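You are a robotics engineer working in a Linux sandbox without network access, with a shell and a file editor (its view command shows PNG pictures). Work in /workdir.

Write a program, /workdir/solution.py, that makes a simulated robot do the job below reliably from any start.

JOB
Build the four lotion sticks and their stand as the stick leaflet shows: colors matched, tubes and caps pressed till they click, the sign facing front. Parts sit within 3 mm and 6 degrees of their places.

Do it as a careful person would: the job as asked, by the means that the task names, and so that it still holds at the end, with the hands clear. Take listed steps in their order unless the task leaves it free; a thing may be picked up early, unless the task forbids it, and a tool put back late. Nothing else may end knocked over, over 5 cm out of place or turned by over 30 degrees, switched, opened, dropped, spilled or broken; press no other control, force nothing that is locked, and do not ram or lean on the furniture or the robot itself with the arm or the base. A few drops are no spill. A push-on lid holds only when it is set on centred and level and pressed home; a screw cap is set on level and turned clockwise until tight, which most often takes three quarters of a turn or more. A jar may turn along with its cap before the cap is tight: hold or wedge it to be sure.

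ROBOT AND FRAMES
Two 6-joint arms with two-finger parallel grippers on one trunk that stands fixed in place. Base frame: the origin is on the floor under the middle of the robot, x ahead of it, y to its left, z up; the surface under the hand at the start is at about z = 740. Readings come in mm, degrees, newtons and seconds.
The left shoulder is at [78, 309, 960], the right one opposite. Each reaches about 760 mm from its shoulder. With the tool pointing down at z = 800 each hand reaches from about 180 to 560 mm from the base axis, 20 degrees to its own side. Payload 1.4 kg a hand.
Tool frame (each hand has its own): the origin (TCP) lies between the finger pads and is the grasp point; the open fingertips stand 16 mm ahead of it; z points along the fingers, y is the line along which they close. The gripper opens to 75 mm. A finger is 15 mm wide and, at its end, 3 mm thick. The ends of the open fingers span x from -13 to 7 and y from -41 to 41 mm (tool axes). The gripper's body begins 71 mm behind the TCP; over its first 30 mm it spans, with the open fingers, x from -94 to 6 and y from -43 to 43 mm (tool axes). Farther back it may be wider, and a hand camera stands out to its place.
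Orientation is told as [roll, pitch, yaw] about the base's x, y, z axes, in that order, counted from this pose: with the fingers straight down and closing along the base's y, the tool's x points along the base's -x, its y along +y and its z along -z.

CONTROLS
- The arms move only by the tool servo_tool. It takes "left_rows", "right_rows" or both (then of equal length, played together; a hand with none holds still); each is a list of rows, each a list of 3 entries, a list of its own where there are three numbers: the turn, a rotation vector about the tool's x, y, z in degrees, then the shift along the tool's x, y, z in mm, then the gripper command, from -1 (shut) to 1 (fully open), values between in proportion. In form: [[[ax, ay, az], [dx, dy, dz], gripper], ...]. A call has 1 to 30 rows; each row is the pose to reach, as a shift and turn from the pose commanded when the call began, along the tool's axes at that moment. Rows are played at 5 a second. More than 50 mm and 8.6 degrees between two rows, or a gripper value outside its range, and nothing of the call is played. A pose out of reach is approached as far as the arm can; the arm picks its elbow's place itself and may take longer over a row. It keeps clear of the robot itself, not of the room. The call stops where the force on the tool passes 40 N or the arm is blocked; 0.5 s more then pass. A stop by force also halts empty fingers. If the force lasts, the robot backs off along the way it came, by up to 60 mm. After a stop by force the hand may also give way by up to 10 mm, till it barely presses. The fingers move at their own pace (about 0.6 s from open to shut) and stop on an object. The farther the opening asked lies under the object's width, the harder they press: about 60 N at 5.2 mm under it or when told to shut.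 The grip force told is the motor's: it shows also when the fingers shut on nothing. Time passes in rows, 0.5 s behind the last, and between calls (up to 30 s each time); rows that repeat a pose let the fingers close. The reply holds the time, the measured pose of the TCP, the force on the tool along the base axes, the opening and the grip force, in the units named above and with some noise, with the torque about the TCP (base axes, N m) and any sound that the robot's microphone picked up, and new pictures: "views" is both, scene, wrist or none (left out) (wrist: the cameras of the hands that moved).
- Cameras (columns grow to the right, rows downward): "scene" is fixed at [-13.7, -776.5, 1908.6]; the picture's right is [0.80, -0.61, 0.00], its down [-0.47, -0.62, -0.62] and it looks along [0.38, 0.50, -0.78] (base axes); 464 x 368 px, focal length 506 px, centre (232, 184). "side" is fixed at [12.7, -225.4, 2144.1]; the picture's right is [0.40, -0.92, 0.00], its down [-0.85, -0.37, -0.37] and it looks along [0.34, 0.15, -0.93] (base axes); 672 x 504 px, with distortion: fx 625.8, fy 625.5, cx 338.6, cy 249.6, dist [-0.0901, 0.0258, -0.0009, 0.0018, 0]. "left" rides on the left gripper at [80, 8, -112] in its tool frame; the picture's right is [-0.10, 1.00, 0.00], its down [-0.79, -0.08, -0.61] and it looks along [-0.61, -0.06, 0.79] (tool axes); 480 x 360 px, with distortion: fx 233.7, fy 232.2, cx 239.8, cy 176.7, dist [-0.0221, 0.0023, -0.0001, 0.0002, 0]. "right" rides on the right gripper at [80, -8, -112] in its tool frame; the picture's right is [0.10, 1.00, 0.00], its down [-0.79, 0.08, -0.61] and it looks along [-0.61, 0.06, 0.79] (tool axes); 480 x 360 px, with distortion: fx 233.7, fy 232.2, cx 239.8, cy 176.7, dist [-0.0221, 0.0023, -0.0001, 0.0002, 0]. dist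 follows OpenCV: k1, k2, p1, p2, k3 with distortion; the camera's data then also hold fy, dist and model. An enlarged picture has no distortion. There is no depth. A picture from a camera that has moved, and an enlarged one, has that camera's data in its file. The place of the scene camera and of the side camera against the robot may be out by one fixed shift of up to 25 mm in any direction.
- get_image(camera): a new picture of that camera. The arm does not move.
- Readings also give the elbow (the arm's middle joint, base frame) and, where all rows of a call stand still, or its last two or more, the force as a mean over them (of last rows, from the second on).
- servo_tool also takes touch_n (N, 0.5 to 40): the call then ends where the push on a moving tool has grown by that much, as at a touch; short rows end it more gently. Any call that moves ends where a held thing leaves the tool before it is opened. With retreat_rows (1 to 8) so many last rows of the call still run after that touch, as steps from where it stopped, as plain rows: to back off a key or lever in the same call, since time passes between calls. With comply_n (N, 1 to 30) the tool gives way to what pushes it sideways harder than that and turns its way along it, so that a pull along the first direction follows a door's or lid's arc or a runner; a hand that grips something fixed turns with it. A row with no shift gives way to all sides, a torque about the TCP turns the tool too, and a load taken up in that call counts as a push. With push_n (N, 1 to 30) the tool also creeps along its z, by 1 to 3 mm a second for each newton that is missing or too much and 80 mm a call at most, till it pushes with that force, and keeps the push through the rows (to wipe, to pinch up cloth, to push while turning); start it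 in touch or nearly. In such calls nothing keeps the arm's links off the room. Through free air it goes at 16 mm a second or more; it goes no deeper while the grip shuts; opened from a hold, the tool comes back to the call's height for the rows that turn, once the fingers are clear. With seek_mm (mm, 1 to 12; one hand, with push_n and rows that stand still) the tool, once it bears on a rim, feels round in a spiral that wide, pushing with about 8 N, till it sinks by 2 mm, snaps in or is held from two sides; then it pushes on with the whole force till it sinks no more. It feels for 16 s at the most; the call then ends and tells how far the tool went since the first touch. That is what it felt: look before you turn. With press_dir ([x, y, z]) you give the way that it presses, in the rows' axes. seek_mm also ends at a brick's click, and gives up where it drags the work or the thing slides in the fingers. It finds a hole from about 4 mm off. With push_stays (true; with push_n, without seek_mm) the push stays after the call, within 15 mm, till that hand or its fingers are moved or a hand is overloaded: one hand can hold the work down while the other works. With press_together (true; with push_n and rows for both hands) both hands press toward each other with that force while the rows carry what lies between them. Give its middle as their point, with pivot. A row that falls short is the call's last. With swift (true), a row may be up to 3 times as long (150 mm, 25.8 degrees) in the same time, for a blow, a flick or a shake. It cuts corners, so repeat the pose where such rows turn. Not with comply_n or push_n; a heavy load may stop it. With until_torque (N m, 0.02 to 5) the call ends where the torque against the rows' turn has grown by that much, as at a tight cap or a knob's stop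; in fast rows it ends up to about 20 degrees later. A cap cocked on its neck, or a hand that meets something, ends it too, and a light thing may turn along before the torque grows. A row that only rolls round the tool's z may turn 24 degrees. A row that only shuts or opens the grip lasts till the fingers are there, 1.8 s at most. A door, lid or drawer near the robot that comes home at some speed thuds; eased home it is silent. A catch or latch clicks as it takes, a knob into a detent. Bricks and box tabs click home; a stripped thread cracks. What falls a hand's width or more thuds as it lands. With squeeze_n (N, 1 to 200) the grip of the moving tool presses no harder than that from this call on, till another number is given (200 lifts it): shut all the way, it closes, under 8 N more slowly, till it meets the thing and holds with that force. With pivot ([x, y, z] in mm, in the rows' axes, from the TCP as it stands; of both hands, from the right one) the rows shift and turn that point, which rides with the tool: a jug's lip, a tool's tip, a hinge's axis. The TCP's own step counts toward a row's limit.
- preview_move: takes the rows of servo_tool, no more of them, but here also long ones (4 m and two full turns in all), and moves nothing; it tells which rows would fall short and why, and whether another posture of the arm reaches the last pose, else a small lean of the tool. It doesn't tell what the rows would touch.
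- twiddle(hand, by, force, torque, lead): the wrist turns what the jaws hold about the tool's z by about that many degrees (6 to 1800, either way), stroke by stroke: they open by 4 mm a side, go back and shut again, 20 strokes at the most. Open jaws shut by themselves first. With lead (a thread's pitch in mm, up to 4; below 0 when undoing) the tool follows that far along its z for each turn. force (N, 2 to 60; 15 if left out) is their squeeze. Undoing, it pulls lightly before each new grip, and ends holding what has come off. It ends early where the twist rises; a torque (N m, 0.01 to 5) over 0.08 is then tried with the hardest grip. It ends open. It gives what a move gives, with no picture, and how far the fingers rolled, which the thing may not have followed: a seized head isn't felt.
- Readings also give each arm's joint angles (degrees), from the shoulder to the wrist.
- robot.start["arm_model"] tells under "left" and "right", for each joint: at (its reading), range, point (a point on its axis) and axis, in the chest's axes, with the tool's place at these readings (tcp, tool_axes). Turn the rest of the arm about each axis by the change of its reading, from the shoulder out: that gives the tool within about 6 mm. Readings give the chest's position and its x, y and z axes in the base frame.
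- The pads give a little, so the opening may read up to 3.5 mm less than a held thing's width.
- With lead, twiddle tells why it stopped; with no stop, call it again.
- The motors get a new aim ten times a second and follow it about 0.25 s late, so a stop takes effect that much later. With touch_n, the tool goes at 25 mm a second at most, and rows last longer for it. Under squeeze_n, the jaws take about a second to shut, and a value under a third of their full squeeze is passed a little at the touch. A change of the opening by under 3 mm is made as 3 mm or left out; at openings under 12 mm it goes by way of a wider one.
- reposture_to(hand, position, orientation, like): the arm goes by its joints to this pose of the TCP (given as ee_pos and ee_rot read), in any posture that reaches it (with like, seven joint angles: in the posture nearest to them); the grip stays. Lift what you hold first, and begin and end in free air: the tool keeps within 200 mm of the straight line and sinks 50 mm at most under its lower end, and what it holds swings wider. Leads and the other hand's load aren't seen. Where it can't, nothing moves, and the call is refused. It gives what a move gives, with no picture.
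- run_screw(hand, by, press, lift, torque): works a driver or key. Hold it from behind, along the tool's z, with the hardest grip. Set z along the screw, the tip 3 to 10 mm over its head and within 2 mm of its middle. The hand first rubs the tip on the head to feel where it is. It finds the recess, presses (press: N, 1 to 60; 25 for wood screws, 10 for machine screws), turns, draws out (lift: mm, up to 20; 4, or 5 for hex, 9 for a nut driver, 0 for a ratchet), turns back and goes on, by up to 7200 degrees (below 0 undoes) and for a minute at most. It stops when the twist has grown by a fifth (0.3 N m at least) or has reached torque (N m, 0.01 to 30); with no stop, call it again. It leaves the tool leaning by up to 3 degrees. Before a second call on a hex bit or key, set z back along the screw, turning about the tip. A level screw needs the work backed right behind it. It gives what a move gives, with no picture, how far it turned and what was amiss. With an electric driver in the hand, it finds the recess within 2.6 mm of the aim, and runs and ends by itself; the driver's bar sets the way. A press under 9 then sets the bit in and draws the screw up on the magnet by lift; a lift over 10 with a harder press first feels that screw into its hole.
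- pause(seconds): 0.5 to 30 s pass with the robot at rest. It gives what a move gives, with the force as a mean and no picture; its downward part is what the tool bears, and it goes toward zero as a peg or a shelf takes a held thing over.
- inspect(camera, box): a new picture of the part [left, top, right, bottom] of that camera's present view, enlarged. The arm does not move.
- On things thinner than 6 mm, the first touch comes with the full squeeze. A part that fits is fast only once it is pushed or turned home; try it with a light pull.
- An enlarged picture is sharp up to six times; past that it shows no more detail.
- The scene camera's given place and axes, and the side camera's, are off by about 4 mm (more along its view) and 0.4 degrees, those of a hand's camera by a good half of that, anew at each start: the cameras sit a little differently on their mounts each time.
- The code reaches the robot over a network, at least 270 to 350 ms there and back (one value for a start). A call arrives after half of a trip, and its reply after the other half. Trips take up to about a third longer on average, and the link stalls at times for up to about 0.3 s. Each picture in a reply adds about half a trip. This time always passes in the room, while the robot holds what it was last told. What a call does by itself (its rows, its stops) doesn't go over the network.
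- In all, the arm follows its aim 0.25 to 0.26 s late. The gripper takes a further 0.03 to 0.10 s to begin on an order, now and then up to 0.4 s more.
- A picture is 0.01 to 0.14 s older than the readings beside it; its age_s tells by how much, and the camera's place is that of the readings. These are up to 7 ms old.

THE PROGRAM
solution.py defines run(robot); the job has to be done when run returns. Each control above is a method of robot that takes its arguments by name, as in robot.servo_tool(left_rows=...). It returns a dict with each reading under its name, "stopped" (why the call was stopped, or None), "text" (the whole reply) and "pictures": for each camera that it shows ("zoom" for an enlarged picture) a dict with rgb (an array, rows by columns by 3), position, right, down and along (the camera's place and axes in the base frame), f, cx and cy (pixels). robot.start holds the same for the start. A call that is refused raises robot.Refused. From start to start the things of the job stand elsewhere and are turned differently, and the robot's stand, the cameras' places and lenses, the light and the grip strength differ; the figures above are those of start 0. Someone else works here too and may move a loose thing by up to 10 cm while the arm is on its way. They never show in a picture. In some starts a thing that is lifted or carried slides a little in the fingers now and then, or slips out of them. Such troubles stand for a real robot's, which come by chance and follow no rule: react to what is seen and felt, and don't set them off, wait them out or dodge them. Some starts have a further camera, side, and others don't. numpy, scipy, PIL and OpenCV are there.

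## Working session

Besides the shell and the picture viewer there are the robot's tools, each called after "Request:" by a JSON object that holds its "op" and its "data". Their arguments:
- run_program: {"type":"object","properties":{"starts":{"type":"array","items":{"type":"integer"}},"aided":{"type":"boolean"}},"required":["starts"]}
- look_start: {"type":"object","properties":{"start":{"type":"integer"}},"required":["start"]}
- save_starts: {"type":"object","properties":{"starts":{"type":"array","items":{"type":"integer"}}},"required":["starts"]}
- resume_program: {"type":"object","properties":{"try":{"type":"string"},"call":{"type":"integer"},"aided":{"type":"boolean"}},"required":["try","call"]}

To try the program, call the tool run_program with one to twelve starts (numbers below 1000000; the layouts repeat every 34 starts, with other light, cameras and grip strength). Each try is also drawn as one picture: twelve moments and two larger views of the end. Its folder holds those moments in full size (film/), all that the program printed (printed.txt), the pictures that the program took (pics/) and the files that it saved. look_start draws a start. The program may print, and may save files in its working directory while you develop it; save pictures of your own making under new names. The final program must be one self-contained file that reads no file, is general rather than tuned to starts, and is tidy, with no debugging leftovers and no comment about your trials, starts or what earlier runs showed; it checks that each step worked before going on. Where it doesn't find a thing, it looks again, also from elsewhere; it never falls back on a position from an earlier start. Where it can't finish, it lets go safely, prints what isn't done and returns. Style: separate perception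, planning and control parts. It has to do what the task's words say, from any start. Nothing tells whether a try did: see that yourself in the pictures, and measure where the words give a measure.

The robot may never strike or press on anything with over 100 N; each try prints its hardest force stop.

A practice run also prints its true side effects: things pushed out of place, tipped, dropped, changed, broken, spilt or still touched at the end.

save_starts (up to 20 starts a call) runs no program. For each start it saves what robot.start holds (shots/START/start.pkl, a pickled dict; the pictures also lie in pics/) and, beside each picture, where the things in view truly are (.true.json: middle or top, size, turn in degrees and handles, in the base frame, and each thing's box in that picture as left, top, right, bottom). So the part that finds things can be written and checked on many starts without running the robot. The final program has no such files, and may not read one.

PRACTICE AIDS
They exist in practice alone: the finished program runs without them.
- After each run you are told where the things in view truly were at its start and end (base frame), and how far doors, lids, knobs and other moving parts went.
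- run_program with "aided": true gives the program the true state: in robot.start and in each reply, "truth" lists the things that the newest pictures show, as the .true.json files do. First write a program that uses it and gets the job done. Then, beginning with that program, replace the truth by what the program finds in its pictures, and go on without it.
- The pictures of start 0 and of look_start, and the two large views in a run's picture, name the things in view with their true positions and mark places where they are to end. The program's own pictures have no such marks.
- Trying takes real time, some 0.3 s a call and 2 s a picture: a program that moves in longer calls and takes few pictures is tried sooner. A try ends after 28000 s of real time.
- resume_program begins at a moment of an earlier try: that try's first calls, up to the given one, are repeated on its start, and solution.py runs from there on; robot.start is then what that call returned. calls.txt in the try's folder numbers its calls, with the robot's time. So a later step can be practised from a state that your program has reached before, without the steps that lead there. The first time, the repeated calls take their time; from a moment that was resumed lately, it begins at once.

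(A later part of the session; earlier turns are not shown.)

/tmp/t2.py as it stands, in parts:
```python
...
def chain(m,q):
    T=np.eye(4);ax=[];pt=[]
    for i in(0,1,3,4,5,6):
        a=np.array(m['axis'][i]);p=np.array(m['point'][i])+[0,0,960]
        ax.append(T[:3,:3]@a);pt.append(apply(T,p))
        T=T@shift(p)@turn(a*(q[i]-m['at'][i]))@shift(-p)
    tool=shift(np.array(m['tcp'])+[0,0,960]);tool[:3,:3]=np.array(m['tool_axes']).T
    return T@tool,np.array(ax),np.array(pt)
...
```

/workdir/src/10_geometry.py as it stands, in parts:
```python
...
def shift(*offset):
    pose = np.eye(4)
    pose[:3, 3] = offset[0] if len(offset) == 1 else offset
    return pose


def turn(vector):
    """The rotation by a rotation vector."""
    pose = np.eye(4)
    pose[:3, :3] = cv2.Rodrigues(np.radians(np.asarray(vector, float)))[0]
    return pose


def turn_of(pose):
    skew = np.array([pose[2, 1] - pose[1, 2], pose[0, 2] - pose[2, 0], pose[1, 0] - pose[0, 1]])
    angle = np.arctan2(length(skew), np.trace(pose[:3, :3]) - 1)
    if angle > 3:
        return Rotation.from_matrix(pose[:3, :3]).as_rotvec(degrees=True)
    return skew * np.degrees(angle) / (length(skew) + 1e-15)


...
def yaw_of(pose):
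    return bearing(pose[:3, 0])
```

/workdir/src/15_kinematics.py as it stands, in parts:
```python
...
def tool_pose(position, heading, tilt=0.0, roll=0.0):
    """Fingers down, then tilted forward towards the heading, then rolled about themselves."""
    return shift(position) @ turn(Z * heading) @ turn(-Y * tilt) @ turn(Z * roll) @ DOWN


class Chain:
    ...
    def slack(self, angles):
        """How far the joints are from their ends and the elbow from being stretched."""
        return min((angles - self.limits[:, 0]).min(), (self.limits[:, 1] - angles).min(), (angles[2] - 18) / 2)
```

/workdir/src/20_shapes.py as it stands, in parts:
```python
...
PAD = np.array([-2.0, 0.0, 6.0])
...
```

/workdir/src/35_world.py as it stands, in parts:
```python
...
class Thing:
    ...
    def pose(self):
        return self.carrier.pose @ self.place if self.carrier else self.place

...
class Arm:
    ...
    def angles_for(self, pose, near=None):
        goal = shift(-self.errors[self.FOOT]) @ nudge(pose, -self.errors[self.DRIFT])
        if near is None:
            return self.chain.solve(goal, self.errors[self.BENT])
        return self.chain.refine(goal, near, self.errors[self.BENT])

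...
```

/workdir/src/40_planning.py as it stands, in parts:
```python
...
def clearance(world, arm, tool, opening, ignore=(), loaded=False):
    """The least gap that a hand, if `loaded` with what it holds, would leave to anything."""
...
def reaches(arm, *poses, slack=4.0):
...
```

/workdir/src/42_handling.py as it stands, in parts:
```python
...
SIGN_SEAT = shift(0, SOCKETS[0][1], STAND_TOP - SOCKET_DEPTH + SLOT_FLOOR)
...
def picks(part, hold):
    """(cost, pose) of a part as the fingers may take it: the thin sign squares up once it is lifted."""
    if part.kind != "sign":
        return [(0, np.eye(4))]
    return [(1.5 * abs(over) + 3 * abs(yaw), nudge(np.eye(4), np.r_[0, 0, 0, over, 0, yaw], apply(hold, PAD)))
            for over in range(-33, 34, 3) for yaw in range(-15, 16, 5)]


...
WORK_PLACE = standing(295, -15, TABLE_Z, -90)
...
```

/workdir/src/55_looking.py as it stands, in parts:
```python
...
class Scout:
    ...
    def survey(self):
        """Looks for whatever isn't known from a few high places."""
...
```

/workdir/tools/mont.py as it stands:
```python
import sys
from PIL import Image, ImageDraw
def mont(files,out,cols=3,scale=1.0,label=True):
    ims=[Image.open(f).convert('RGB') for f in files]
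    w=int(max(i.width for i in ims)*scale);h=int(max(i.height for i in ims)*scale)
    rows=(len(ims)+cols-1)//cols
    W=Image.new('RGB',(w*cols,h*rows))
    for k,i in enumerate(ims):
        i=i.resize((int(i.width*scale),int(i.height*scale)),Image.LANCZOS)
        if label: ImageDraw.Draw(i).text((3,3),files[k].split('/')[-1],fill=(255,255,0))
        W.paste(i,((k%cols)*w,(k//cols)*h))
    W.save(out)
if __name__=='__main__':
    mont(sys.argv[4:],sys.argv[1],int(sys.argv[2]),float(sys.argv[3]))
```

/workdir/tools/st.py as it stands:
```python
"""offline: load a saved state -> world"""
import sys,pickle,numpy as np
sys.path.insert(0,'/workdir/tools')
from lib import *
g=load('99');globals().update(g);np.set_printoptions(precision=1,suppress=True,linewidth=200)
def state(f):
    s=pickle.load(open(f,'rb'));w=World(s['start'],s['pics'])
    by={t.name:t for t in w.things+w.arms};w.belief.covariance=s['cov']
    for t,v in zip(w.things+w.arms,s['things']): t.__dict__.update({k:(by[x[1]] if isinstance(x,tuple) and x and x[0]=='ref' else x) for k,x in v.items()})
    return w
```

View /tmp/m.png

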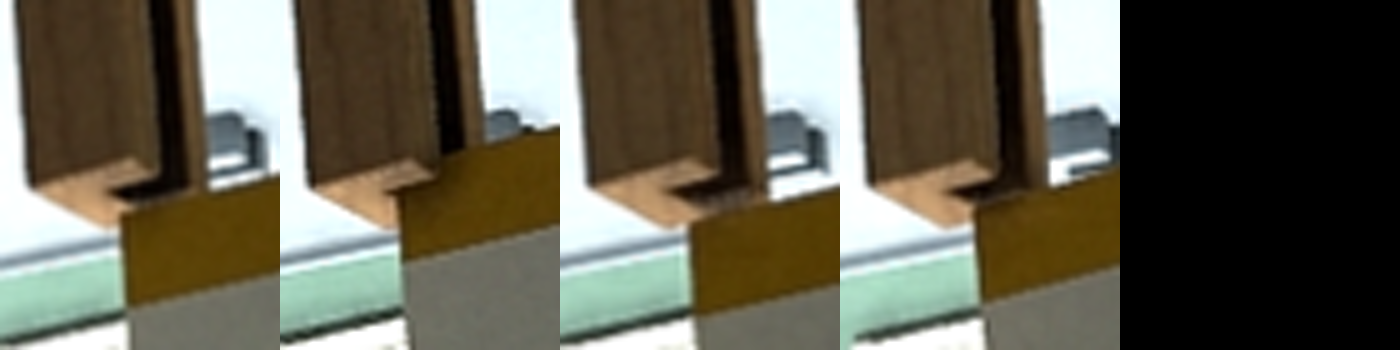

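```bash
cd /workdir && for s in 0 10 13; do echo "#### $s"; awk '/SAVED survey/{f=1} /=====/{f=0} f' runs/024_start$s/dev.txt | grep -E 'DRAGGED|TROUBLE|push_n=2 |squeeze' | cut -c1-230 | head -32; grep -E '^\[[0-9]+ [0-9]+s\]     stand' runs/024_start$s/dev.txt; done; grep -n preview dev/*.py tools/*.py | head
```

```text
#### 0
[49 70s]   R n=3 [0. 0. 0.] push_n=2 err [ 0.4  1.  -0.8] at [ 559.  -201.5  779.5] F [-5.1 -0.6 -1.1] w 52.1 0.1 
[50 72s]   R n=2 [0. 0. 0.] squeeze_n=200 err [-0.3 -0.5  0.8] at [ 558.6 -202.1  780.3] F [-5.6 -1.1  0.7] w 27.0 58.7 
[51 74s]   R n=7 [-40.1  46.8  -0.3] push_n=2 err [ 15.1 -13.2  -0.8] at [ 534.7 -166.5  780.4] F [10.1 -3.5  5.1] w 27.0 58.2 
[52 77s]   R n=9 [-76.5  16.6   0.1] push_n=2 err [4.3 8.5 1. ] at [ 464.  -139.5  781.7] F [ 6.6 -0.7  0.3] w 26.4 56.0 
[53 80s]   R n=7 [-65.  -10.   -1.6] push_n=2 err [2.5 5.3 2.3] at [ 402.3 -142.7  782.9] F [ 6.6  1.8 -1.1] w 26.2 54.7 
[54 82s]   R n=7 [-62.3   7.   -2.7] push_n=2 err [-3.5 -3.4  4.4] at [ 336.4 -136.3  784.6] F [ 6.   0.1 -1.6] w 26.0 53.4 
[55 85s]   R n=9 [-54.1  58.3  -4.4] push_n=2 err [-10.7  -9.8   6.6] at [269.1 -82.7 786.3] F [ 6.7 -1.3  1. ] w 26.0 53.2 
[59 91s] DRAGGED [280.4 -29.5 740.1] -92
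[66 108s]   R n=3 [0. 0. 0.] push_n=2 err [ 0.4  0.4 -1.6] at [238.4  -3.4 779. ] F [-0.8  0.1  3.3] w 51.9 0.1 
[67 110s]   R n=2 [0. 0. 0.] squeeze_n=200 err [0.7 1.6 0.2] at [239.1  -1.8 779.3] F [-0.7 -1.4  2.5] w 27.7 60.0 
[68 112s]   R n=3 [15.1 14.5 -0. ] push_n=2 err [-13.  -13.8   1.7] at [241.2  -1.1 780.3] F [-7.3 -4.8  8.2] w 27.6 60.2 
[72 117s] DRAGGED [278.7 -31.3 740.3] -92
[81 132s]   R n=3 [0. 0. 0.] push_n=2 err [ 0.2  0.2 -1.1] at [238.   -4.6 779.5] F [ 1.  -0.3  1.1] w 51.5 0.0 
[82 134s]   R n=2 [0. 0. 0.] squeeze_n=200 err [ 0.   2.6 -0.1] at [237.9  -1.9 779.5] F [-2.4 -3.5  1.7] w 27.6 59.9 
[83 136s]   R n=3 [15.7 15.6  0.3] push_n=2 err [-13.2 -15.1   1.4] at [240.6  -1.6 780.4] F [-8.6 -6.5  9.1] w 27.4 58.0 
[87 141s] DRAGGED [278.5 -31.9 740.4] -92
[94 154s]   R n=3 [0. 0. 0.] push_n=2 err [-0.1  0.6 -1.9] at [237.2  -4.4 779.3] F [ 0.1 -1.2  3.6] w 52.4 0.0 
[95 156s]   R n=2 [0. 0. 0.] squeeze_n=200 err [1.3 1.5 0.3] at [238.5  -2.9 779.8] F [1.2 2.7 2.3] w 27.7 60.2 
[96 157s]   R n=3 [15.6 16.1  0.2] push_n=2 err [-13.5 -15.6   1.3] at [240.8  -2.4 780.4] F [-7.5 -6.2  9.8] w 27.6 59.9 
[100 163s] DRAGGED [278.5 -32.3 740.6] -92
[107 176s]   R n=3 [0. 0. 0.] push_n=2 err [ 0.3  0.2 -1.6] at [238.   -5.2 779.4] F [-2.1 -3.4  1.8] w 52.4 0.1 
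[108 178s]   R n=2 [0. 0. 0.] squeeze_n=200 err [0.7 2.7 0.1] at [238.6  -2.5 779.7] F [-2.1 -2.8  1.8] w 27.7 60.1 
[109 180s]   R n=3 [15.6 16.2  0.2] push_n=2 err [-13.9 -15.4   1.6] at [240.6  -1.8 780.6] F [-8.1 -7.2  9.7] w 27.6 58.8 
[113 186s] DRAGGED [278.3 -32.1 740.8] -93
[120 199s]   R n=3 [0. 0. 0.] push_n=2 err [ 0.   0.  -1.1] at [237.9  -5.6 779.5] F [0.6 0.9 1.9] w 52.4 0.1 
[121 200s]   R n=2 [0. 0. 0.] squeeze_n=200 err [ 1.3  2.4 -0.1] at [239.2  -3.2 779.6] F [-0.1 -1.4  4.6] w 27.7 60.2 
[122 202s]   R n=3 [15.7 16.   0.2] push_n=2 err [-13.6 -15.4   2. ] at [241.4  -2.6 780.9] F [-7.2 -6.1  9.1] w 27.6 59.8 
[126 208s] DRAGGED [278.3 -32.6 740.9] -93
[134 223s]   R n=3 [0. 0. 0.] push_n=2 err [ 0.1  0.1 -2.2] at [238.2  -5.1 779.4] F [ 0.3 -0.4  2.1] w 52.4 0.0 
[135 224s]   R n=2 [0. 0. 0.] squeeze_n=200 err [1.2 1.7 0.2] at [239.4  -3.4 779.7] F [-0.5  0.   3.3] w 27.7 59.7 
[136 226s]   R n=3 [15.6 16.3  0.2] push_n=2 err [-14.1 -14.8   1.7] at [241.1  -2.  780.6] F [-8.2 -7.3  8.5] w 27.6 59.9 
[140 232s] DRAGGED [278.1 -32.9 741. ] -93
[40 53s]     stand [ 573.4 -144.3  740. ] yaw -89.2 lean 0.1
#### 10
[42 73s] TROUBLE the stand isn't where it was ['drag_stand', 'approach']
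[49 92s] TROUBLE the right hand can't reach [543. -39. 787.] ['drag_stand', 'approach', 'line']
[58 110s]   R n=3 [0. 0. 0.] push_n=2 err [-0.7 -0.2 -1.4] at [540.2 -99.8 778.5] F [ 0.8 -0.3  1.5] w 52.1 0.1 
[59 112s]   R n=2 [0. 0. 0.] squeeze_n=200 err [0.8 2.5 0.1] at [541.  -97.4 778.4] F [-4.5 -1.   0.5] w 26.6 50.6 
[60 115s]   R n=7 [-39.2 -35.2  -0.5] push_n=2 err [22.8 12.7  2.3] at [ 528.3 -119.6  778.5] F [8.  4.6 1.3] w 26.4 49.3 
[61 118s]   R n=9 [-85.6 -12.2  -2.4] push_n=2 err [ 3.9 -7.3  1.7] at [ 449.1 -138.8  780.3] F [7.7 1.2 0.9] w 26.0 47.5 
[62 121s]   R n=7 [-65.7   7.1  -2.2] push_n=2 err [-2.7 -7.3  2.4] at [ 382.7 -138.6  781.4] F [ 6.3  0.6 -1.1] w 26.0 47.4 
[63 123s]   R n=6 [-48.6  20.4  -2.8] push_n=2 err [-2.  -6.7  3.1] at [ 333.3 -124.6  782.1] F [ 6.9 -1.1 -1.3] w 26.0 48.0 
[64 126s]   R n=8 [-52.6  53.4  -3.3] push_n=2 err [-12.2 -11.4   4.1] at [268.2 -82.6 783.9] F [ 5.  -0.9 -3.5] w 26.0 46.9 
[68 132s] DRAGGED [270.9 -35.2 739.9] -90
[75 150s]   R n=3 [0. 0. 0.] push_n=2 err [ 0.2  0.2 -1.3] at [227.6 -10.2 780. ] F [0.  1.1 1.7] w 51.9 0.1 
[76 152s]   R n=2 [0. 0. 0.] squeeze_n=200 err [-0.8  3.9  0.3] at [226.8  -6.3 780.1] F [-1.5 -4.3  5.3] w 27.0 51.3 
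[77 153s]   R n=4 [26.7 21.3  0.5] push_n=2 err [-15.8 -18.   -2.2] at [237.   -2.9 779.7] F [-6.2 -5.   2.3] w 27.2 50.9 
[81 160s] DRAGGED [275.  -34.1 740. ] -91
[92 180s]   R n=3 [0. 0. 0.] push_n=2 err [ 0.  -0.1 -0.3] at [234.5  -7.1 781.6] F [-0.2 -1.   1.3] w 52.2 0.1 
[93 182s]   R n=2 [0. 0. 0.] squeeze_n=200 err [-0.3  2.5  0.2] at [234.2  -4.6 781.6] F [-0.3  2.6  4. ] w 27.0 50.5 
[94 184s]   R n=3 [20.5 18.5  0.4] push_n=2 err [-12.2 -15.2   1.5] at [242.   -1.2 784.7] F [ 0.  -0.4  1.3] w 0.0 37.4 stopped in row 3 (right hand): the held thing left the tool; the commanded pose is now the stopped in row 3 (
[98 190s] DRAGGED [273.9 -34.7 740. ] -92
[105 206s]   R n=3 [0. 0. 0.] push_n=2 err [ 0.1  0.2 -1.9] at [233.4  -8.4 779.4] F [ 0.4 -1.   1. ] w 52.2 0.0 
[106 208s]   R n=2 [0. 0. 0.] squeeze_n=200 err [-1.   4.3  0.1] at [232.4  -4.  779.3] F [0.2 2.  2.8] w 27.2 50.9 
[107 209s]   R n=3 [21.2 18.7  0.4] push_n=2 err [-14.6 -17.5  -2. ] at [238.5  -2.7 779. ] F [-8.6 -3.9  3.6] w 27.2 50.6 
[111 215s] DRAGGED [276.9 -33.6 740.1] -92
[118 231s]   R n=3 [0. 0. 0.] push_n=2 err [-0.4 -0.4 -1.8] at [236.1  -7.  778.2] F [ 0.  -0.5  1.5] w 52.2 0.0 
[119 233s]   R n=2 [0. 0. 0.] squeeze_n=200 err [-0.4  4.8  0.5] at [235.6  -2.2 778.5] F [-0.4 -1.1  0.2] w 27.2 50.6 
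[120 234s]   R n=3 [17.7 17.1  0.4] push_n=2 err [-13.6 -17.2  -1.2] at [239.3  -2.3 779. ] F [-7.1 -6.3  6.5] w 27.2 50.8 
[124 240s] DRAGGED [277.2 -33.5 740.2] -92
[40 69s]     stand [477.2 -68.3 740.1] yaw -94.2 lean 0.0
#### 13
[50 77s]   L n=3 [0. 0. 0.] push_n=2 err [ 0.4  0.1 -1. ] at [563.3  -3.1 779.4] F [-0.3  0.4  1.3] w 52.1 0.0 
[51 79s]   L n=2 [0. 0. 0.] squeeze_n=200 err [ 2.1 -2.   0.4] at [565.4  -5.1 779.7] F [-3.3  2.8  1.9] w 27.3 54.8 
[52 82s]   L n=7 [-61.4  -8.9  -0.9] push_n=2 err [16.   2.4  1.1] at [521.  -10.6 780.1] F [5.5 0.3 2.5] w 25.9 55.1 
[53 84s]   L n=8 [-77.   -6.4  -2. ] push_n=2 err [-3.1 -3.2  1.9] at [441.9 -18.5 781.6] F [ 6.4 -2.   0.3] w 25.9 54.8 
[54 86s]   L n=6 [-57.7   1.9  -2.6] push_n=2 err [ 2.7 -2.8  1.7] at [387.6 -18.2 781.1] F [ 7.4 -2.9 -0.7] w 25.9 55.0 
[55 89s]   L n=7 [-63.7   1.4  -2.3] push_n=2 err [ 0.4 -1.7  2. ] at [325.4 -17.1 781.6] F [ 5.8 -2.7 -0.5] w 25.9 55.3 
[56 90s]   L n=5 [-46.4   0.7  -2.6] push_n=2 err [36.8 -0.5  2.1] at [316.  -16.7 781.2] F [ 7.  -2.7  1. ] w 25.9 54.9  left hand out of reach, approached as far as the arm can: row 2 (row 2: the arm would meet the robot's body;
[60 96s] DRAGGED [335.1 -13.4 740.4] -90
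[68 116s]   R n=3 [0. 0. 0.] push_n=2 err [-0.7 -0.2 -3. ] at [293.   11.9 779. ] F [-0.9 -1.2  1.3] w 52.1 0.1 
[69 118s]   R n=2 [0. 0. 0.] squeeze_n=200 err [0.2 3.7 0.4] at [293.3  15.6 779.5] F [2.6 3.5 2.5] w 27.3 56.3 
[70 120s]   R n=4 [-39.8  -1.8  -0.4] push_n=2 err [23.3  3.1  0.2] at [276.7  17.3 780. ] F [7.6 1.7 4. ] w 27.3 56.5 
[74 126s] DRAGGED [320.1 -11.9 740.5] -88
[83 146s]   L n=3 [0. 0. 0.] push_n=2 err [-0.5 -0.2 -1.3] at [277.1  18.2 780.1] F [-0.3  1.1  1.3] w 51.8 0.0 
[84 148s]   L n=2 [0. 0. 0.] squeeze_n=200 err [ 0.8 -0.6 -0.8] at [277.9  17.6 779.3] F [ 3.4 -2.4  3.4] w 27.3 55.5 
[85 150s]   L n=3 [-24.5  -2.1  -0.3] push_n=2 err [16.7 -0.3  0.9] at [270.6  15.6 779.6] F [ 5.5 -1.7  7.9] w 27.0 55.1 
[89 156s] DRAGGED [314.3 -13.5 740.7] -88
[96 169s]   L n=3 [0. 0. 0.] push_n=2 err [ 0.2  0.2 -2.6] at [271.5  17.7 779.2] F [0.3 0.2 0.6] w 52.1 0.0 
[97 171s]   L n=2 [0. 0. 0.] squeeze_n=200 err [ 0.4 -1.5 -0.5] at [271.9  16.2 778.7] F [ 1.8 -1.3  1.8] w 27.3 55.9 
[98 172s]   L n=2 [-19.   -1.   -0.1] push_n=2 err [11.9 -0.8  1.2] at [265.3  14.7 779.5] F [ 6.6 -0.9  2.3] w 27.3 56.2 
[102 178s] DRAGGED [310.2 -14.4 740.9] -89
[40 58s]     stand [580.  -11.8 740. ] yaw -116.0 lean 0.1
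```

```bash
cd /workdir && awk '/===== sign/{f=1} f' runs/024_start13/dev.txt | cut -c1-220 | head -32; echo; awk '/===== sign/{f=1} f' runs/024_start0/dev.txt | cut -c1-220 | head -44
```

```text
[768 1495s] ===== sign right tilt 17 headings 80 91
[769 1502s]   R n=17 [ 288.9 -231.9  -78.6] err [-0.2 -1.7  5.3] at [ 626.4 -349.3  845.5] F [-1.1 -0.2  0.9] w 26.2 0.1 
[770 1502s]   fit632 Sig:0.72 (1) seen 0.69 [-0.4  0.5  0.3  0.  -0.3  0.2] [ 0.1 -0.1 -0.1 -0.   0.1 -0.1]
[771 1505s]   R n=3 [ 10.4   6.7 -26.1] err [-1.   1.2 -2. ] at [ 635.2 -341.   817.8] F [-7.7  0.   0.4] w 26.2 0.0 
[772 1505s]   fit633 Sig:0.63 (1) seen 0.69 [ 0.1 -0.2  0.5 -0.1 -0.1 -0. ] [-0.  0. -0.  0.  0.  0.]
[773 1507s]   R n=1 [  6.2   2.9 -12.9] err [ 1.2 -0.   1.4] at [ 642.9 -338.5  806.6] F [ 5.2 -0.8  0.5] w 26.2 0.0 
[774 1508s]   R n=1 [ 0.9  1.5 -6.8] err [-0.6  0.2 -1.4] at [ 643.1 -336.8  798.3] F [-7.   1.3  0.5] w 26.2 0.1 
[775 1509s]   R n=1 [ 0.6 -0.2  1.5] err [ 1.1  0.3 -0.2] at [ 644.8 -336.7  799.6] F [ 6.9 -0.9 -1.3] w 26.2 0.1 
[776 1511s]   R n=1 [-1.  -0.3  0.2] err [-1.8  0.1 -3.4] at [ 642.  -336.9  796.4] F [ 9.4 -1.1 -0.3] w 26.2 0.0 
[777 1512s]   R n=1 [ 1.8 -0.1  3.4] err [-0.9  0.1 -0.8] at [ 642.9 -336.9  799. ] F [ 6.1  0.4 -0.5] w 26.2 0.0 
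[778 1513s]   R n=1 [ 0.9 -0.1  0.8] err [ 2.2 -0.   3.9] at [ 646.  -337.1  803.7] F [-5.1 -0.2  0.3] w 26.2 0.1 
[779 1516s]   R n=2 [0. 0. 0.] squeeze_n=12 err [-7.3  0.1 -3.7] at [ 638.7 -336.9  800. ] F [7.6 0.  2.8] w 6.2 13.7 
[780 1518s]   R n=4 [-0.1  0.  30. ] err [5.1 0.6 1.4] at [ 643.8 -336.4  831.4] F [7.9 1.3 0.1] w 3.8 12.8 
[781 1520s]   R n=2 [0. 0. 0.] squeeze_n=40 err [ 1.  -0.7  3.2] at [ 644.8 -337.1  834.5] F [-6.2  0.6 -0.3] w 3.5 32.1 
[782 1520s]   fit634 Sig:0.87 (1) seen 0.36 [ 0.1  0.  -0.   0.   0.   0. ] [ 4.   7.  -7.   7.1 -1.3  2.9]
[782 1520s] held [42.3 -0.2 55.4] [0.  7.7 0.3] 3.5
[782 1520s] TROUBLE the right hand can't reach [348.  20. 984.] ['g', 'place', 'fit', 'come', 'travel', 'route']
[783 1524s]   R n=9 [-20.4   1.1  69.8] err [ 0.1 -0.4 -3.8] at [ 625.1 -336.2  900.5] F [ 4.4 -0.3 -0.7] w 3.5 31.6 
[784 1524s]   fit635 Sig:0.88 Sta:0.86 (2) seen 0.35 [-0.2 -0.2  0.6  0.1  0.2  0.1] [-0.4  2.3  0.2  2.5 -0.3  0.7]
[784 1524s] SAVED recover784 after call 784
[784 1524s] TROUBLE no hand can bring the sign to its place ['g', 'place', 'plan_transfer']
[785 1527s]   R n=9 [-20.1   1.1  70. ] err [0.4 0.9 3.1] at [ 605.1 -334.   973.8] F [-3.7  0.1 -1.3] w 3.5 31.8 
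[786 1527s]   fit636 Sig:0.89 Sta:0.94 sPos:0.74 gTub:0.65 (8) seen 0.35 [ 0.1  1.3  0.6  0.2  0.2 -0.4] [ 0.4  2.1  0.3  0.8  0.1 -0.2]
[786 1527s]   fit637 Sig:0.89 Sta:0.94 sPos:0.73 gTub:0.65 (6) seen 0.35 [ 0.   1.3  0.5  0.2  0.2 -0.4] [ 0.4  2.1  0.2  0.9  0.1 -0.2]
[786 1527s] SAVED recover786 after call 786
[786 1527s] TROUBLE no hand can bring the sign to its place ['g', 'place', 'plan_transfer']
[787 1531s]   R n=4 [-20.4   1.   15. ] err [-1.8  0.5 -3.2] at [ 583.7 -331.4  986.4] F [ 8.2 -0.2  2.6] w 3.5 31.5 
[788 1531s]   fit638 Sig:0.87 Sta:0.94 sPos:0.86 oCap:0.00 (8) seen 0.35 [-0.  -0.2  0.3  0.   0.1 -0.1] [-0.2  0.3  0.5  0.6 -0.   0.1]
[788 1531s]   fit639 Sig:0.87 Sta:0.94 sPos:0.86 gCap:0.58 (5) seen 0.35 [-0.1 -0.2  0.3  0.   0.1 -0.1] [-0.2  0.3  0.5  0.6 -0.   0.1]
[788 1531s] SAVED recover788 after call 788
[788 1531s] TROUBLE no hand can bring the sign to its place ['g', 'place', 'plan_transfer']
[789 1534s]   R n=2 [ 0.  -0.   3.4] err [ 1.5 -0.1  4.1] at [ 585.2 -331.7  994.1] F [-6.8  0.6 -3. ] w 3.5 32.6 

[824 1523s] ===== sign right tilt 17 headings 86 87
[825 1530s]   R n=16 [ 337.7 -283.7  -86. ] err [2.6 3.3 4.8] at [ 648.1 -433.2  841.3] F [0.  0.1 1.8] w 26.2 0.0 
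[826 1530s]   fit560 Sig:0.86 (1) seen 0.69 [-0.9 -0.2 -0.9 -0.  -0.2 -0.1] [0.2 0.  0.1 0.  0.1 0. ]
[827 1533s]   R n=3 [  8.2   3.9 -22.2] err [-0.2  0.7  0.3] at [ 655.7 -428.6  818.6] F [-6.1  1.2  0.4] w 26.2 0.1 
[828 1533s]   fit561 Sig:0.82 (1) seen 0.66 [ 0.6 -0.2 -0.5  0.  -0.1  0. ] [-0.1 -0.   0.1 -0.   0.  -0. ]
[829 1535s]   R n=2 [  6.8   3.4 -13.5] err [ 1.6 -0.7 -1.3] at [ 664.7 -425.8  803.4] F [-5.1  1.4  0.7] w 26.2 0.0 
[830 1536s]   R n=1 [ 1.2  2.2 -3.9] err [-0.6  0.6 -0.2] at [ 665.3 -423.   799.4] F [-4.7  1.   0.8] w 26.2 0.0 
[831 1537s]   R n=1 [ 0.6 -0.6  0.2] err [ 0.3  0.4 -1.6] at [ 666.1 -423.1  798.1] F [-9.2  1.4  0.1] w 26.2 0.1 
[832 1538s]   R n=1 [-0.3 -0.4  1.6] err [ 1.7 -0.9  1.1] at [ 667.5 -424.4  800.8] F [ 2.  -0.4 -1.4] w 26.2 0.1 
[833 1540s]   R n=1 [-1.7  0.9 -1.1] err [-3.5 -1.  -4.8] at [ 662.4 -424.6  794.8] F [ 3.5 -1.   0.4] w 26.2 0.1 
[834 1541s]   R n=1 [3.5 1.  4.7] err [ 2.  -0.6  4.6] at [ 667.8 -424.1  804.2] F [ 5.9 -1.3 -0.6] w 26.2 0.0 
[835 1543s]   R n=2 [0. 0. 0.] squeeze_n=12 err [-9.4  1.7 -2.2] at [ 658.6 -422.5  801.6] F [-9.1  2.7  3.1] w 9.7 19.7 
[836 1546s]   R n=4 [-0.  0. 30.] err [-6.4 -0.5 -7.1] at [ 652.3 -423.1  824.4] F [-8.5  2.2 -2.2] w 6.7 10.6 
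[837 1548s]   R n=2 [0. 0. 0.] squeeze_n=40 err [ 0.2  0.9 -0.7] at [ 652.5 -422.2  823.7] F [ 3.3 -0.8 -0.8] w 6.7 35.3 
[838 1550s]   R n=4 [  0.1  -0.  -30. ] err [ 5.7 -0.1  8.2] at [ 658.2 -422.2  802.1] F [-8.6  2.1  5.8] w 9.1 40.1 
[839 1552s]   R n=5 [0. 0. 0.] push_n=1 comply_n=1 err [-5.7  0.9  5.6] at [ 652.6 -421.3  807.2] F [-4.2  0.2  7.4] w 7.2 32.6 
[840 1554s]   R n=2 [0. 0. 0.] squeeze_n=200 err [ 7.8 -1.2 -3.5] at [ 660.3 -422.4  804. ] F [ 2.4 -0.1 -0.2] w 14.4 1.6 
[841 1556s]   R n=4 [-17.7 -11.2  39.8] err [ 8.5 -0.8  3.3] at [ 651.1 -434.9  847.4] F [ 9.1 -2.3  0.2] w 14.2 0.0 
[841 1556s] TROUBLE the fingers took the sign badly ['g', 'place', 'g', 'take']
[842 1559s]   R n=9 [-19.7   4.6  69.9] err [-1.6 -0.8 -1.4] at [ 630.  -431.3  916.1] F [ 5.5 -1.2 -0.9] w 14.2 0.1 
[842 1559s] SAVED recover842 after call 842
[842 1559s] ===== sign right tilt 17 headings 91 87
[843 1561s]   R n=3 [  5.2  -1.5 -72.5] err [1.4 0.9 6.8] at [ 636.5 -431.8  850.3] F [-0.6 -0.4  1.6] w 26.2 0.0 
[844 1561s]   fit562 Sig:0.46 (1) seen 0.67 [-8.6 -1.   0.9  0.   0.  -0.5] [ 9.1 -1.  -0.1 -0.   0.   0.4]
[844 1561s]   fit563 Sig:0.47 (1) seen 0.67 [-5.6 -0.6  1.1  0.  -0.  -0.3] [11.9 -1.6 -0.1 -0.   0.   0.6]
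[844 1561s] TROUBLE the sign isn't where it was ['g', 'place', 'g', 'take', 'approach']
[845 1565s]   R n=9 [-19.7   4.6  69.9] err [-1.3 -1.3 -7.5] at [ 615.6 -428.7  912.8] F [-1.9  0.6 -2.3] w 26.2 0.1 
[845 1565s] SAVED recover845 after call 845
[845 1565s] LOCATE sign [ 659.6 -452.8  780.4]
[846 1565s]   fit564 Sta:0.89 gDia:0.32 oDia:0.25 oTub:0.46 (8) seen 0.41 [-0.1  0.3  0.   0.4  0.1  0.1] [ 0.3 -0.5  0.2  0.   0.  -0. ]
[846 1565s]   fit565 Sta:0.89 gTub:0.62 oCap:0.60 gCap:0.66 (4) seen 0.41 [-0.1  0.3  0.1  0.4  0.1  0.1] [ 0.3 -0.5  0.1  0.   0.  -0. ]
[847 1565s]   fit566 Sig:0.89 (1) seen 0.56 [-0.3 -0.1 -0.2  0.  -0.  -0. ] [1.2 8.3 0.1 0.  0.1 1.4]
[847 1565s]   fit567 Sig:0.89 (1) seen 0.56 [-0.3 -0.1 -0.2  0.  -0.  -0. ] [ 1.1 11.9  0.1  0.   0.1  1.4]
[847 1565s]   fit568 Sig:0.87 (1) seen 0.39 [ 0.3  0.3 -0.4  0.1 -0.   0. ] [ -7.3 -31.6   0.1  -0.    0.   -4.6]
[847 1565s]   fit569 Sig:0.87 (1) seen 0.38 [ 0.   0.4 -0.2  0.  -0.   0. ] [ -1.2 -41.8   0.1   0.    0.    7.4]
[847 1565s]   fit570 Sig:0.44 (1) seen 0.47 [-0.1  0.1 -0.1  0.  -0.   0. ] [ -0.6 -12.6   0.    0.    0.    1.4]
[848 1565s]   fit571 Sig:0.36 (1) seen 0.72 [-0.6 -0.4 -0.4  0.  -0.  -0.1] [ 3.8 43.4  0.1  0.   0.1  1.3]
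[848 1565s]   fit572 Sig:0.86 (1) seen 0.38 [ 0.3  0.4 -0.3  0.  -0.   0. ] [ -7.3 -31.8   0.1   0.    0.1  -4.6]
[848 1565s]   fit573 Sig:0.86 (1) seen 0.38 [-0.   0.4 -0.2  0.  -0.1  0. ] [ -1.  -43.9   0.1   0.    0.1   7.4]
[849 1565s]   fit574 Sig:0.12 (1) seen 0.94 [-0.1 -0.   0.   0.  -0.  -0. ] [ 2.8  2.1 -0.  -0.   0.   2.5]
[849 1565s] find sign False  
[850 1583s]   R n=17 [-32.4  21.4 -65.6] err [-0.4  1.3  0.6] at [ 585.5 -401.2  853. ] F [-0.4  0.3 -2.3] w 75.0 0.2 
[851 1583s]   fit575 Sta:0.00 (1) seen 0.00 [0. 0. 0. 0. 0. 0.] [0. 0. 0. 0. 0. 0.]
[852 1583s]   fit576 Sig:0.76 (1) seen 1.00 [ 0.3 -0.2  2.1  0.6  0.3  0. ] [-8.5  6.7 -0.  -0.3 -0.2  0.1]
```

View /workdir/start0/pics/000_side.png

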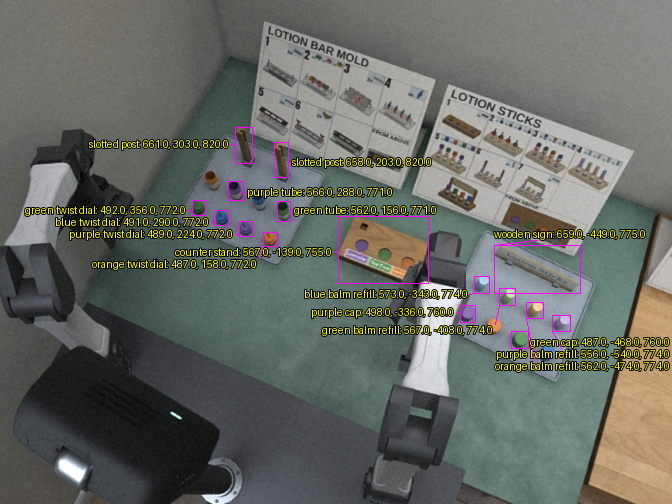

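```bash
cd /workdir && python3 tools/mont.py /tmp/m.png 3 1 runs/024_start0/fit/056{0,1,2}.jpg runs/024_start0/fit/057{4,6}.jpg runs/024_start13/fit/0634.jpg; ls runs/024_start0/pics | tail -5; sed -n 833,842p runs/024_start0/calls.txt | cut -c1-250
```

```text
996_zoom.png
998_zoom.json
998_zoom.png
999_zoom.json
999_zoom.png
833 1539.6 s servo_tool
834 1540.7 s servo_tool
835 1543.3 s servo_tool
836 1545.6 s servo_tool
837 1547.5 s servo_tool
838 1549.8 s servo_tool
839 1552.3 s servo_tool
840 1553.9 s servo_tool
841 1555.7 s servo_tool
842 1558.6 s servo_tool
```

View /tmp/m.png

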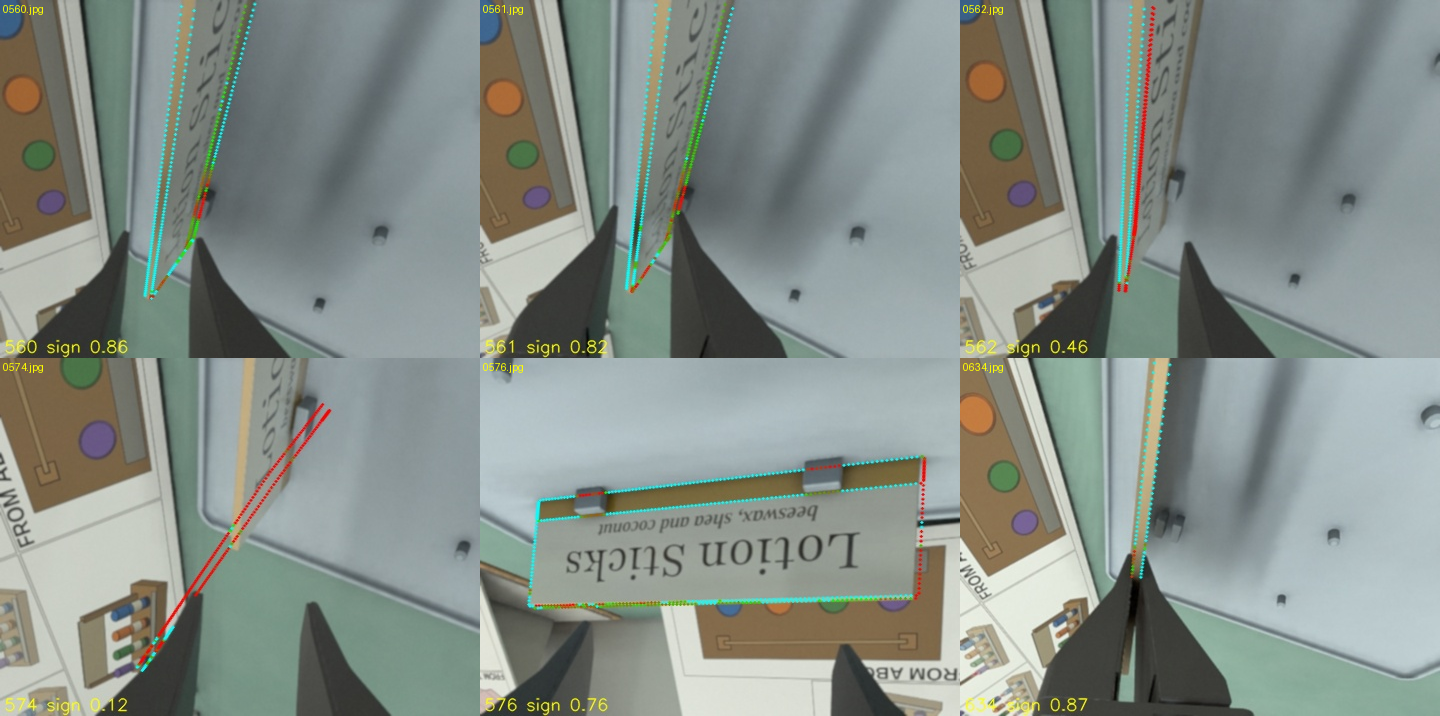

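```bash
cd /workdir && cat tools/lib.py | head -40; cat > /tmp/a1.py <<'E'
import sys;sys.path.insert(0,'/workdir/tools')
from st import *
import glob
w=state('/workdir/runs/024_start2/second_post.state');arm=w.arms[1];sign=w.parts['sign'][0]
print('limits',arm.chain.limits.T)
for a in w.arms:
  for h in (0,180):
    print(a.name,h)
    for ahead in (-35,0,35):
        o=[]
        for tilt in (0,5,10,15,20,25,30,35,40,45):
            hold=turn(Z*h)@tool_pose((ahead,0,50),0,tilt)@shift(-PAD);tool=WORK_PLACE@SIGN_SEAT@hold
            q=[a.angles_for(shift(Z*z)@tool) for z in (0,55,68)]
            o.append('  --   ' if any(x is None for x in q) else f'{min(a.chain.slack(x) for x in q):3.0f}/{clearance(w,a,w.stand.pose@SIGN_SEAT@hold,14,[sign,*w.arms]):3.0f}')
        print(ahead,*o)
for f in sorted(glob.glob('/workdir/runs/02[34]_*/survey.state')):
    w=state(f);arm=w.arms[1];sign=w.parts['sign'][0];o=[]
    for ahead in (0,18,35):
      for tilt in (15,22,30):
        hold=turn(Z*180)@tool_pose((ahead,0,50),0,tilt)@shift(-PAD)
        ok=[(c,p) for c,p in picks(sign,hold) if reaches(arm,sign.pose@p@hold,shift(Z*25)@sign.pose@p@hold)]
        o.append('   --   ' if not ok else '%4.0f%4.0f'%tuple(turn_of(min(ok,key=lambda x:x[0])[1])[[0,2]]))
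    print(f.split('/')[3],sign.pose[:2,3],round(yaw_of(sign.pose)),*o,sep='|')
E
python3 /tmp/a1.py
```

```text
import glob,pickle,sys,time,json
def load(upto='99'):
    g={}
    for f in sorted(glob.glob('/workdir/src/[0-9]*.py')):
        if f.split('/')[-1][:2]<=upto: exec(compile(open(f).read(),f,'exec'),g)
    return g
def draw(g,layers,hidden=(),scale=2,reach=2):
    import cv2,numpy as np
    v=layers[0].view
    im=cv2.resize(np.clip(v.rgb,0,255).astype(np.uint8)[...,::-1],None,fx=scale,fy=scale,interpolation=cv2.INTER_CUBIC).copy()
    for l in layers:
        if l.view is not v: continue
        c=g['visible_contour'](*l,[(o.shape,o.pose) for o in layers if o is not l and o.view is v]+list(hidden))[0]
        if not len(c.points): continue
        px,n,sh=g['trace'](v,c,l.pose)
        o,w=g['edge_candidates'](v,c,px,n,reach)
        s=np.minimum(1,(w*np.exp(-.5*o**2)).max(1)/.3)
        for p,k in zip(px,s):
            cv2.circle(im,tuple((((p+.5)*scale-.5)*16).astype(int)),14,(0,int(255*k),int(255*(1-k))) if k<.99 else (255,255,0),-1,cv2.LINE_AA,4)
    return im
def tile(ims,cols,out):
    import cv2,numpy as np
    h=max(i.shape[0] for i in ims);w=max(i.shape[1] for i in ims)
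    W=np.zeros((h*((len(ims)+cols-1)//cols),w*cols,3),np.uint8)
    for k,i in enumerate(ims): W[k//cols*h:k//cols*h+i.shape[0],k%cols*w:k%cols*w+i.shape[1]]=i
    cv2.imwrite(out,W)
def calib(g,make,params,obs,sig,iters=5,reach=(8,5,3,2,2)):
    """obs: list of [view, pose(cam<-model), up, hidden]; fits dims + a free pose per obs"""
    import numpy as np
    from scipy.spatial import cKDTree
    names=list(sig);p0=dict(params);params=dict(params);n=len(names)
    for it in range(iters):
        H=np.zeros((n+6*len(obs),)*2);b=np.zeros(len(H));rs=[]
        for j,o in enumerate(obs):
            v,T,up,hid,arg=o
            S=make(*arg,**params)
            r=g['fit_shapes'](lambda x:[g['Layer'](v,S,g['nudge'](T,x),up)],[10,10,10,5,5,5],hid,reach=reach[it]);o[1]=T=g['nudge'](T,r.values)
            c=g['visible_contour'](v,S,T,up,hid)[0];px,nn,sh=g['trace'](v,c,T)
            off,w=g['edge_candidates'](v,c,px,nn,reach[it]);wd=reach[it]/2.5
            pull=w*np.exp(-.5*(off/wd)**2);t=(pull*off).sum(1)/(pull.sum(1)+1e-9);W=pull.sum(1)/(pull.sum(1)+.15)*sh
limits [[-148.  -88.    2.  -88.    2. -118.]
 [ 173.  118.  175.   88.  178.  118.]]
left 0
-35   3/ 30   9/ 30  14/ 30  19/ 30  24/ 30  29/ 30  34/ 30  39/ 30  42/ 28  45/ 24
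0   --      4/ 30  11/ 30  17/ 30  23/ 30  29/ 30  35/ 30  37/ 30  40/ 30  43/ 21
35   --      --      5/ 30  13/ 30  21/ 30  27/ 30  31/ 30  34/ 23  37/ 13  40/  4
left 180
-35   --      --      --      --      --      --      --      --      --      --   
0   --      --      --      --      --      --      --      --      --      --   
35   --      --      --      --      --      --      --      --      --      --   
right 0
-35   --      --      --      --      --      --      --      --      --      --   
0   --      --      --      --      --      --      --      --      --      --   
35   --      --      --      --      --      --      --      --      --      --   
right 180
-35  10/ 30  15/ 30  19/ 30  24/ 30  29/ 30  33/ 30  38/ 30  42/ 30  45/ 28  47/ 24
0   6/ 30  12/ 30  17/ 30  23/ 30  28/ 30  33/ 30  38/ 30  40/ 30  43/ 30  45/ 21
35   --      7/ 30  14/ 30  20/ 30  27/ 30  32/ 30  35/ 30  38/ 23  40/ 13  43/  4
023_start1|[ 657.1 -412.5]|-98|  21   0|  24   0|  24   0|  21   0|  24   0|  24   0|  21   0|  21   0|  24   0
023_start18|[ 601.3 -315. ]|-89|   3   0|   3   0|   6   0|   3   0|   3   0|   3   0|   3   0|   3   0|   3   0
023_start3|[ 630.2 -333.5]|-87|  12   0|  15   0|  15   0|  12   0|  12   0|  15   0|  12   0|  12   0|  15   0
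023_start7|[ 608.6 -455. ]|-89|  15   0|  18   0|  21  -5|  15   0|  15   0|  18  -5|  12   0|  15   0|  18   0
024_start0|[ 665.3 -456.3]|-95|  30   0|  30   0|  33   0|  27   0|  30   0|  33   0|  27   0|  27   0|  30   0
024_start10|[ 625.5 -395.4]|-94|  12   0|  12   0|  15   0|  12   0|  12   0|  15   0|  12   0|  12   0|  12   0
024_start12|[ 586.  -434.8]|-83|   9  -5|  12  -5|  12 -10|   9   0|   9  -5|  12 -10|   6   0|   9  -5|   9 -10
024_start13|[ 638.3 -368.2]|-100|  18   0|  18   0|  18   0|  18   0|  18   0|  18   0|  18   0|  18   0|  18   0
024_start2|[ 592.8 -315.4]|-90|   3   0|   3   0|   6   0|   3   0|   3   0|   3   0|   3   0|   3   0|   3   0
024_start5|[ 610.4 -379.9]|-99|  12   0|  12   0|  12   0|  12   0|  12   0|  12   0|  12   0|  12   0|  12   0
024_start8|[ 662.3 -432.2]|-88|  27   0|  27   0|  30  -5|  24   0|  27   0|  30   0|  24   0|  24   0|  30   0
024_start9|[ 635.1 -305.4]|-92|  15   0|  15   0|  15   0|  15   0|  15   0|  15   0|  15   0|  15   0|  15   0
```

```bash
cd /workdir && cp -r src bak/src_024 && cat > solution.py <<'E'
import time
def run(robot):
    for rows in ([[[0,0,0],[0,0,20],1],[[0,0,0],[0,0,40],1]],
                 [[[0,0,0],[40*k,-40*k,20*k],1] for k in range(1,8)],
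                 [[[0,0,0],[-10*k,-70*k,0],1] for k in range(1,11)]):
        t=time.time();r=robot.preview_move(left_rows=rows)
        print({k:(v if k!='pictures' else len(v)) for k,v in r.items()},time.time()-t)
    print(robot.pause(seconds=0.5)['t'])
E
```

```text
(no output)
```

Request:
{"op": "run_program", "data": {"starts": [0]}}

```text
start 0: the program ran to its end; ended at 2 s after 4 calls; force stops 0; side effects: none; picture: runs/025_start0/film.png
truly, at the start (base frame, mm): counter stand middle [567.0, -139.0, 755.0], turned -89.0 degrees; purple twist dial middle [489.0, 224.0, 772.0], turned -92.0 degrees; purple balm refill middle [556.0, -540.0, 774.0], turned -95.0 degrees; green twist dial middle [492.0, 356.0, 772.0], turned -92.0 degrees; green balm refill middle [567.0, -408.0, 774.0], turned -95.0 degrees; orange twist dial middle [487.0, 158.0, 772.0], turned -92.0 degrees; orange balm refill middle [562.0, -474.0, 774.0], turned -95.0 degrees; blue twist dial middle [491.0, 290.0, 772.0], turned -92.0 degrees; blue balm refill middle [573.0, -343.0, 774.0], turned -95.0 degrees; slotted post middle [661.0, 303.0, 820.0], turned -92.0 degrees; slotted post middle [658.0, 203.0, 820.0], turned -92.0 degrees; wooden sign middle [659.0, -449.0, 775.0], turned -95.0 degrees; purple tube middle [566.0, 288.0, 771.0], turned -92.0 degrees; purple cap middle [498.0, -336.0, 760.0], turned -95.0 degrees; green tube middle [562.0, 156.0, 771.0], turned -92.0 degrees; green cap middle [487.0, -468.0, 760.0], turned -95.0 degrees
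truly, at the end (base frame, mm): counter stand middle [567.0, -139.0, 755.0], turned -89.0 degrees; purple twist dial middle [489.0, 224.0, 772.0], turned -92.0 degrees; purple balm refill middle [556.0, -540.0, 774.0], turned -95.0 degrees; green twist dial middle [492.0, 356.0, 772.0], turned -92.0 degrees; green balm refill middle [567.0, -408.0, 774.0], turned -95.0 degrees; orange twist dial middle [487.0, 158.0, 772.0], turned -92.0 degrees; orange balm refill middle [562.0, -474.0, 774.0], turned -95.0 degrees; blue twist dial middle [491.0, 290.0, 772.0], turned -92.0 degrees; blue balm refill middle [573.0, -343.0, 774.0], turned -95.0 degrees; slotted post middle [661.0, 303.0, 820.0], turned -92.0 degrees; slotted post middle [658.0, 203.0, 820.0], turned -92.0 degrees; wooden sign middle [659.0, -449.0, 775.0], turned -95.0 degrees; purple tube middle [566.0, 288.0, 771.0], turned -92.0 degrees; purple cap middle [498.0, -336.0, 760.0], turned -95.0 degrees; green tube middle [562.0, 156.0, 771.0], turned -92.0 degrees; green cap middle [487.0, -468.0, 760.0], turned -95.0 degrees
{'stopped': None, 'text': 'every row is in reach', 'every row is in reach': '', 'pictures': 0} 0.146989107131958
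{'stopped': None, 'text': "left hand would fall short: row 3, 4, 5, 6, 7 (row 3: the arm would meet the robot's body; short by 32.0 mm and 0.0 degrees; no clear posture reaches the last pose from here)", 'left hand would fall short': "row 3, 4, 5, 6, 7 (row 3: the arm would meet the robot's body; short by 32.0 mm and 0.0 degrees; no clear posture reaches the last pose from here)", 'pictures': 0} 0.2267780303955078
{'stopped': None, 'text': 'left hand would fall short: row 7, 8, 9, 10 (row 7: joint 4 at its end (1 is at the shoulder); short by 47.0 mm and 0.0 degrees; no clear posture reaches the last pose from here)', 'left hand would fall short': 'row 7, 8, 9, 10 (row 7: joint 4 at its end (1 is at the shoulder); short by 47.0 mm and 0.0 degrees; no clear posture reaches the last pose from here)', 'pictures': 0} 0.19387102127075195
2.0
```

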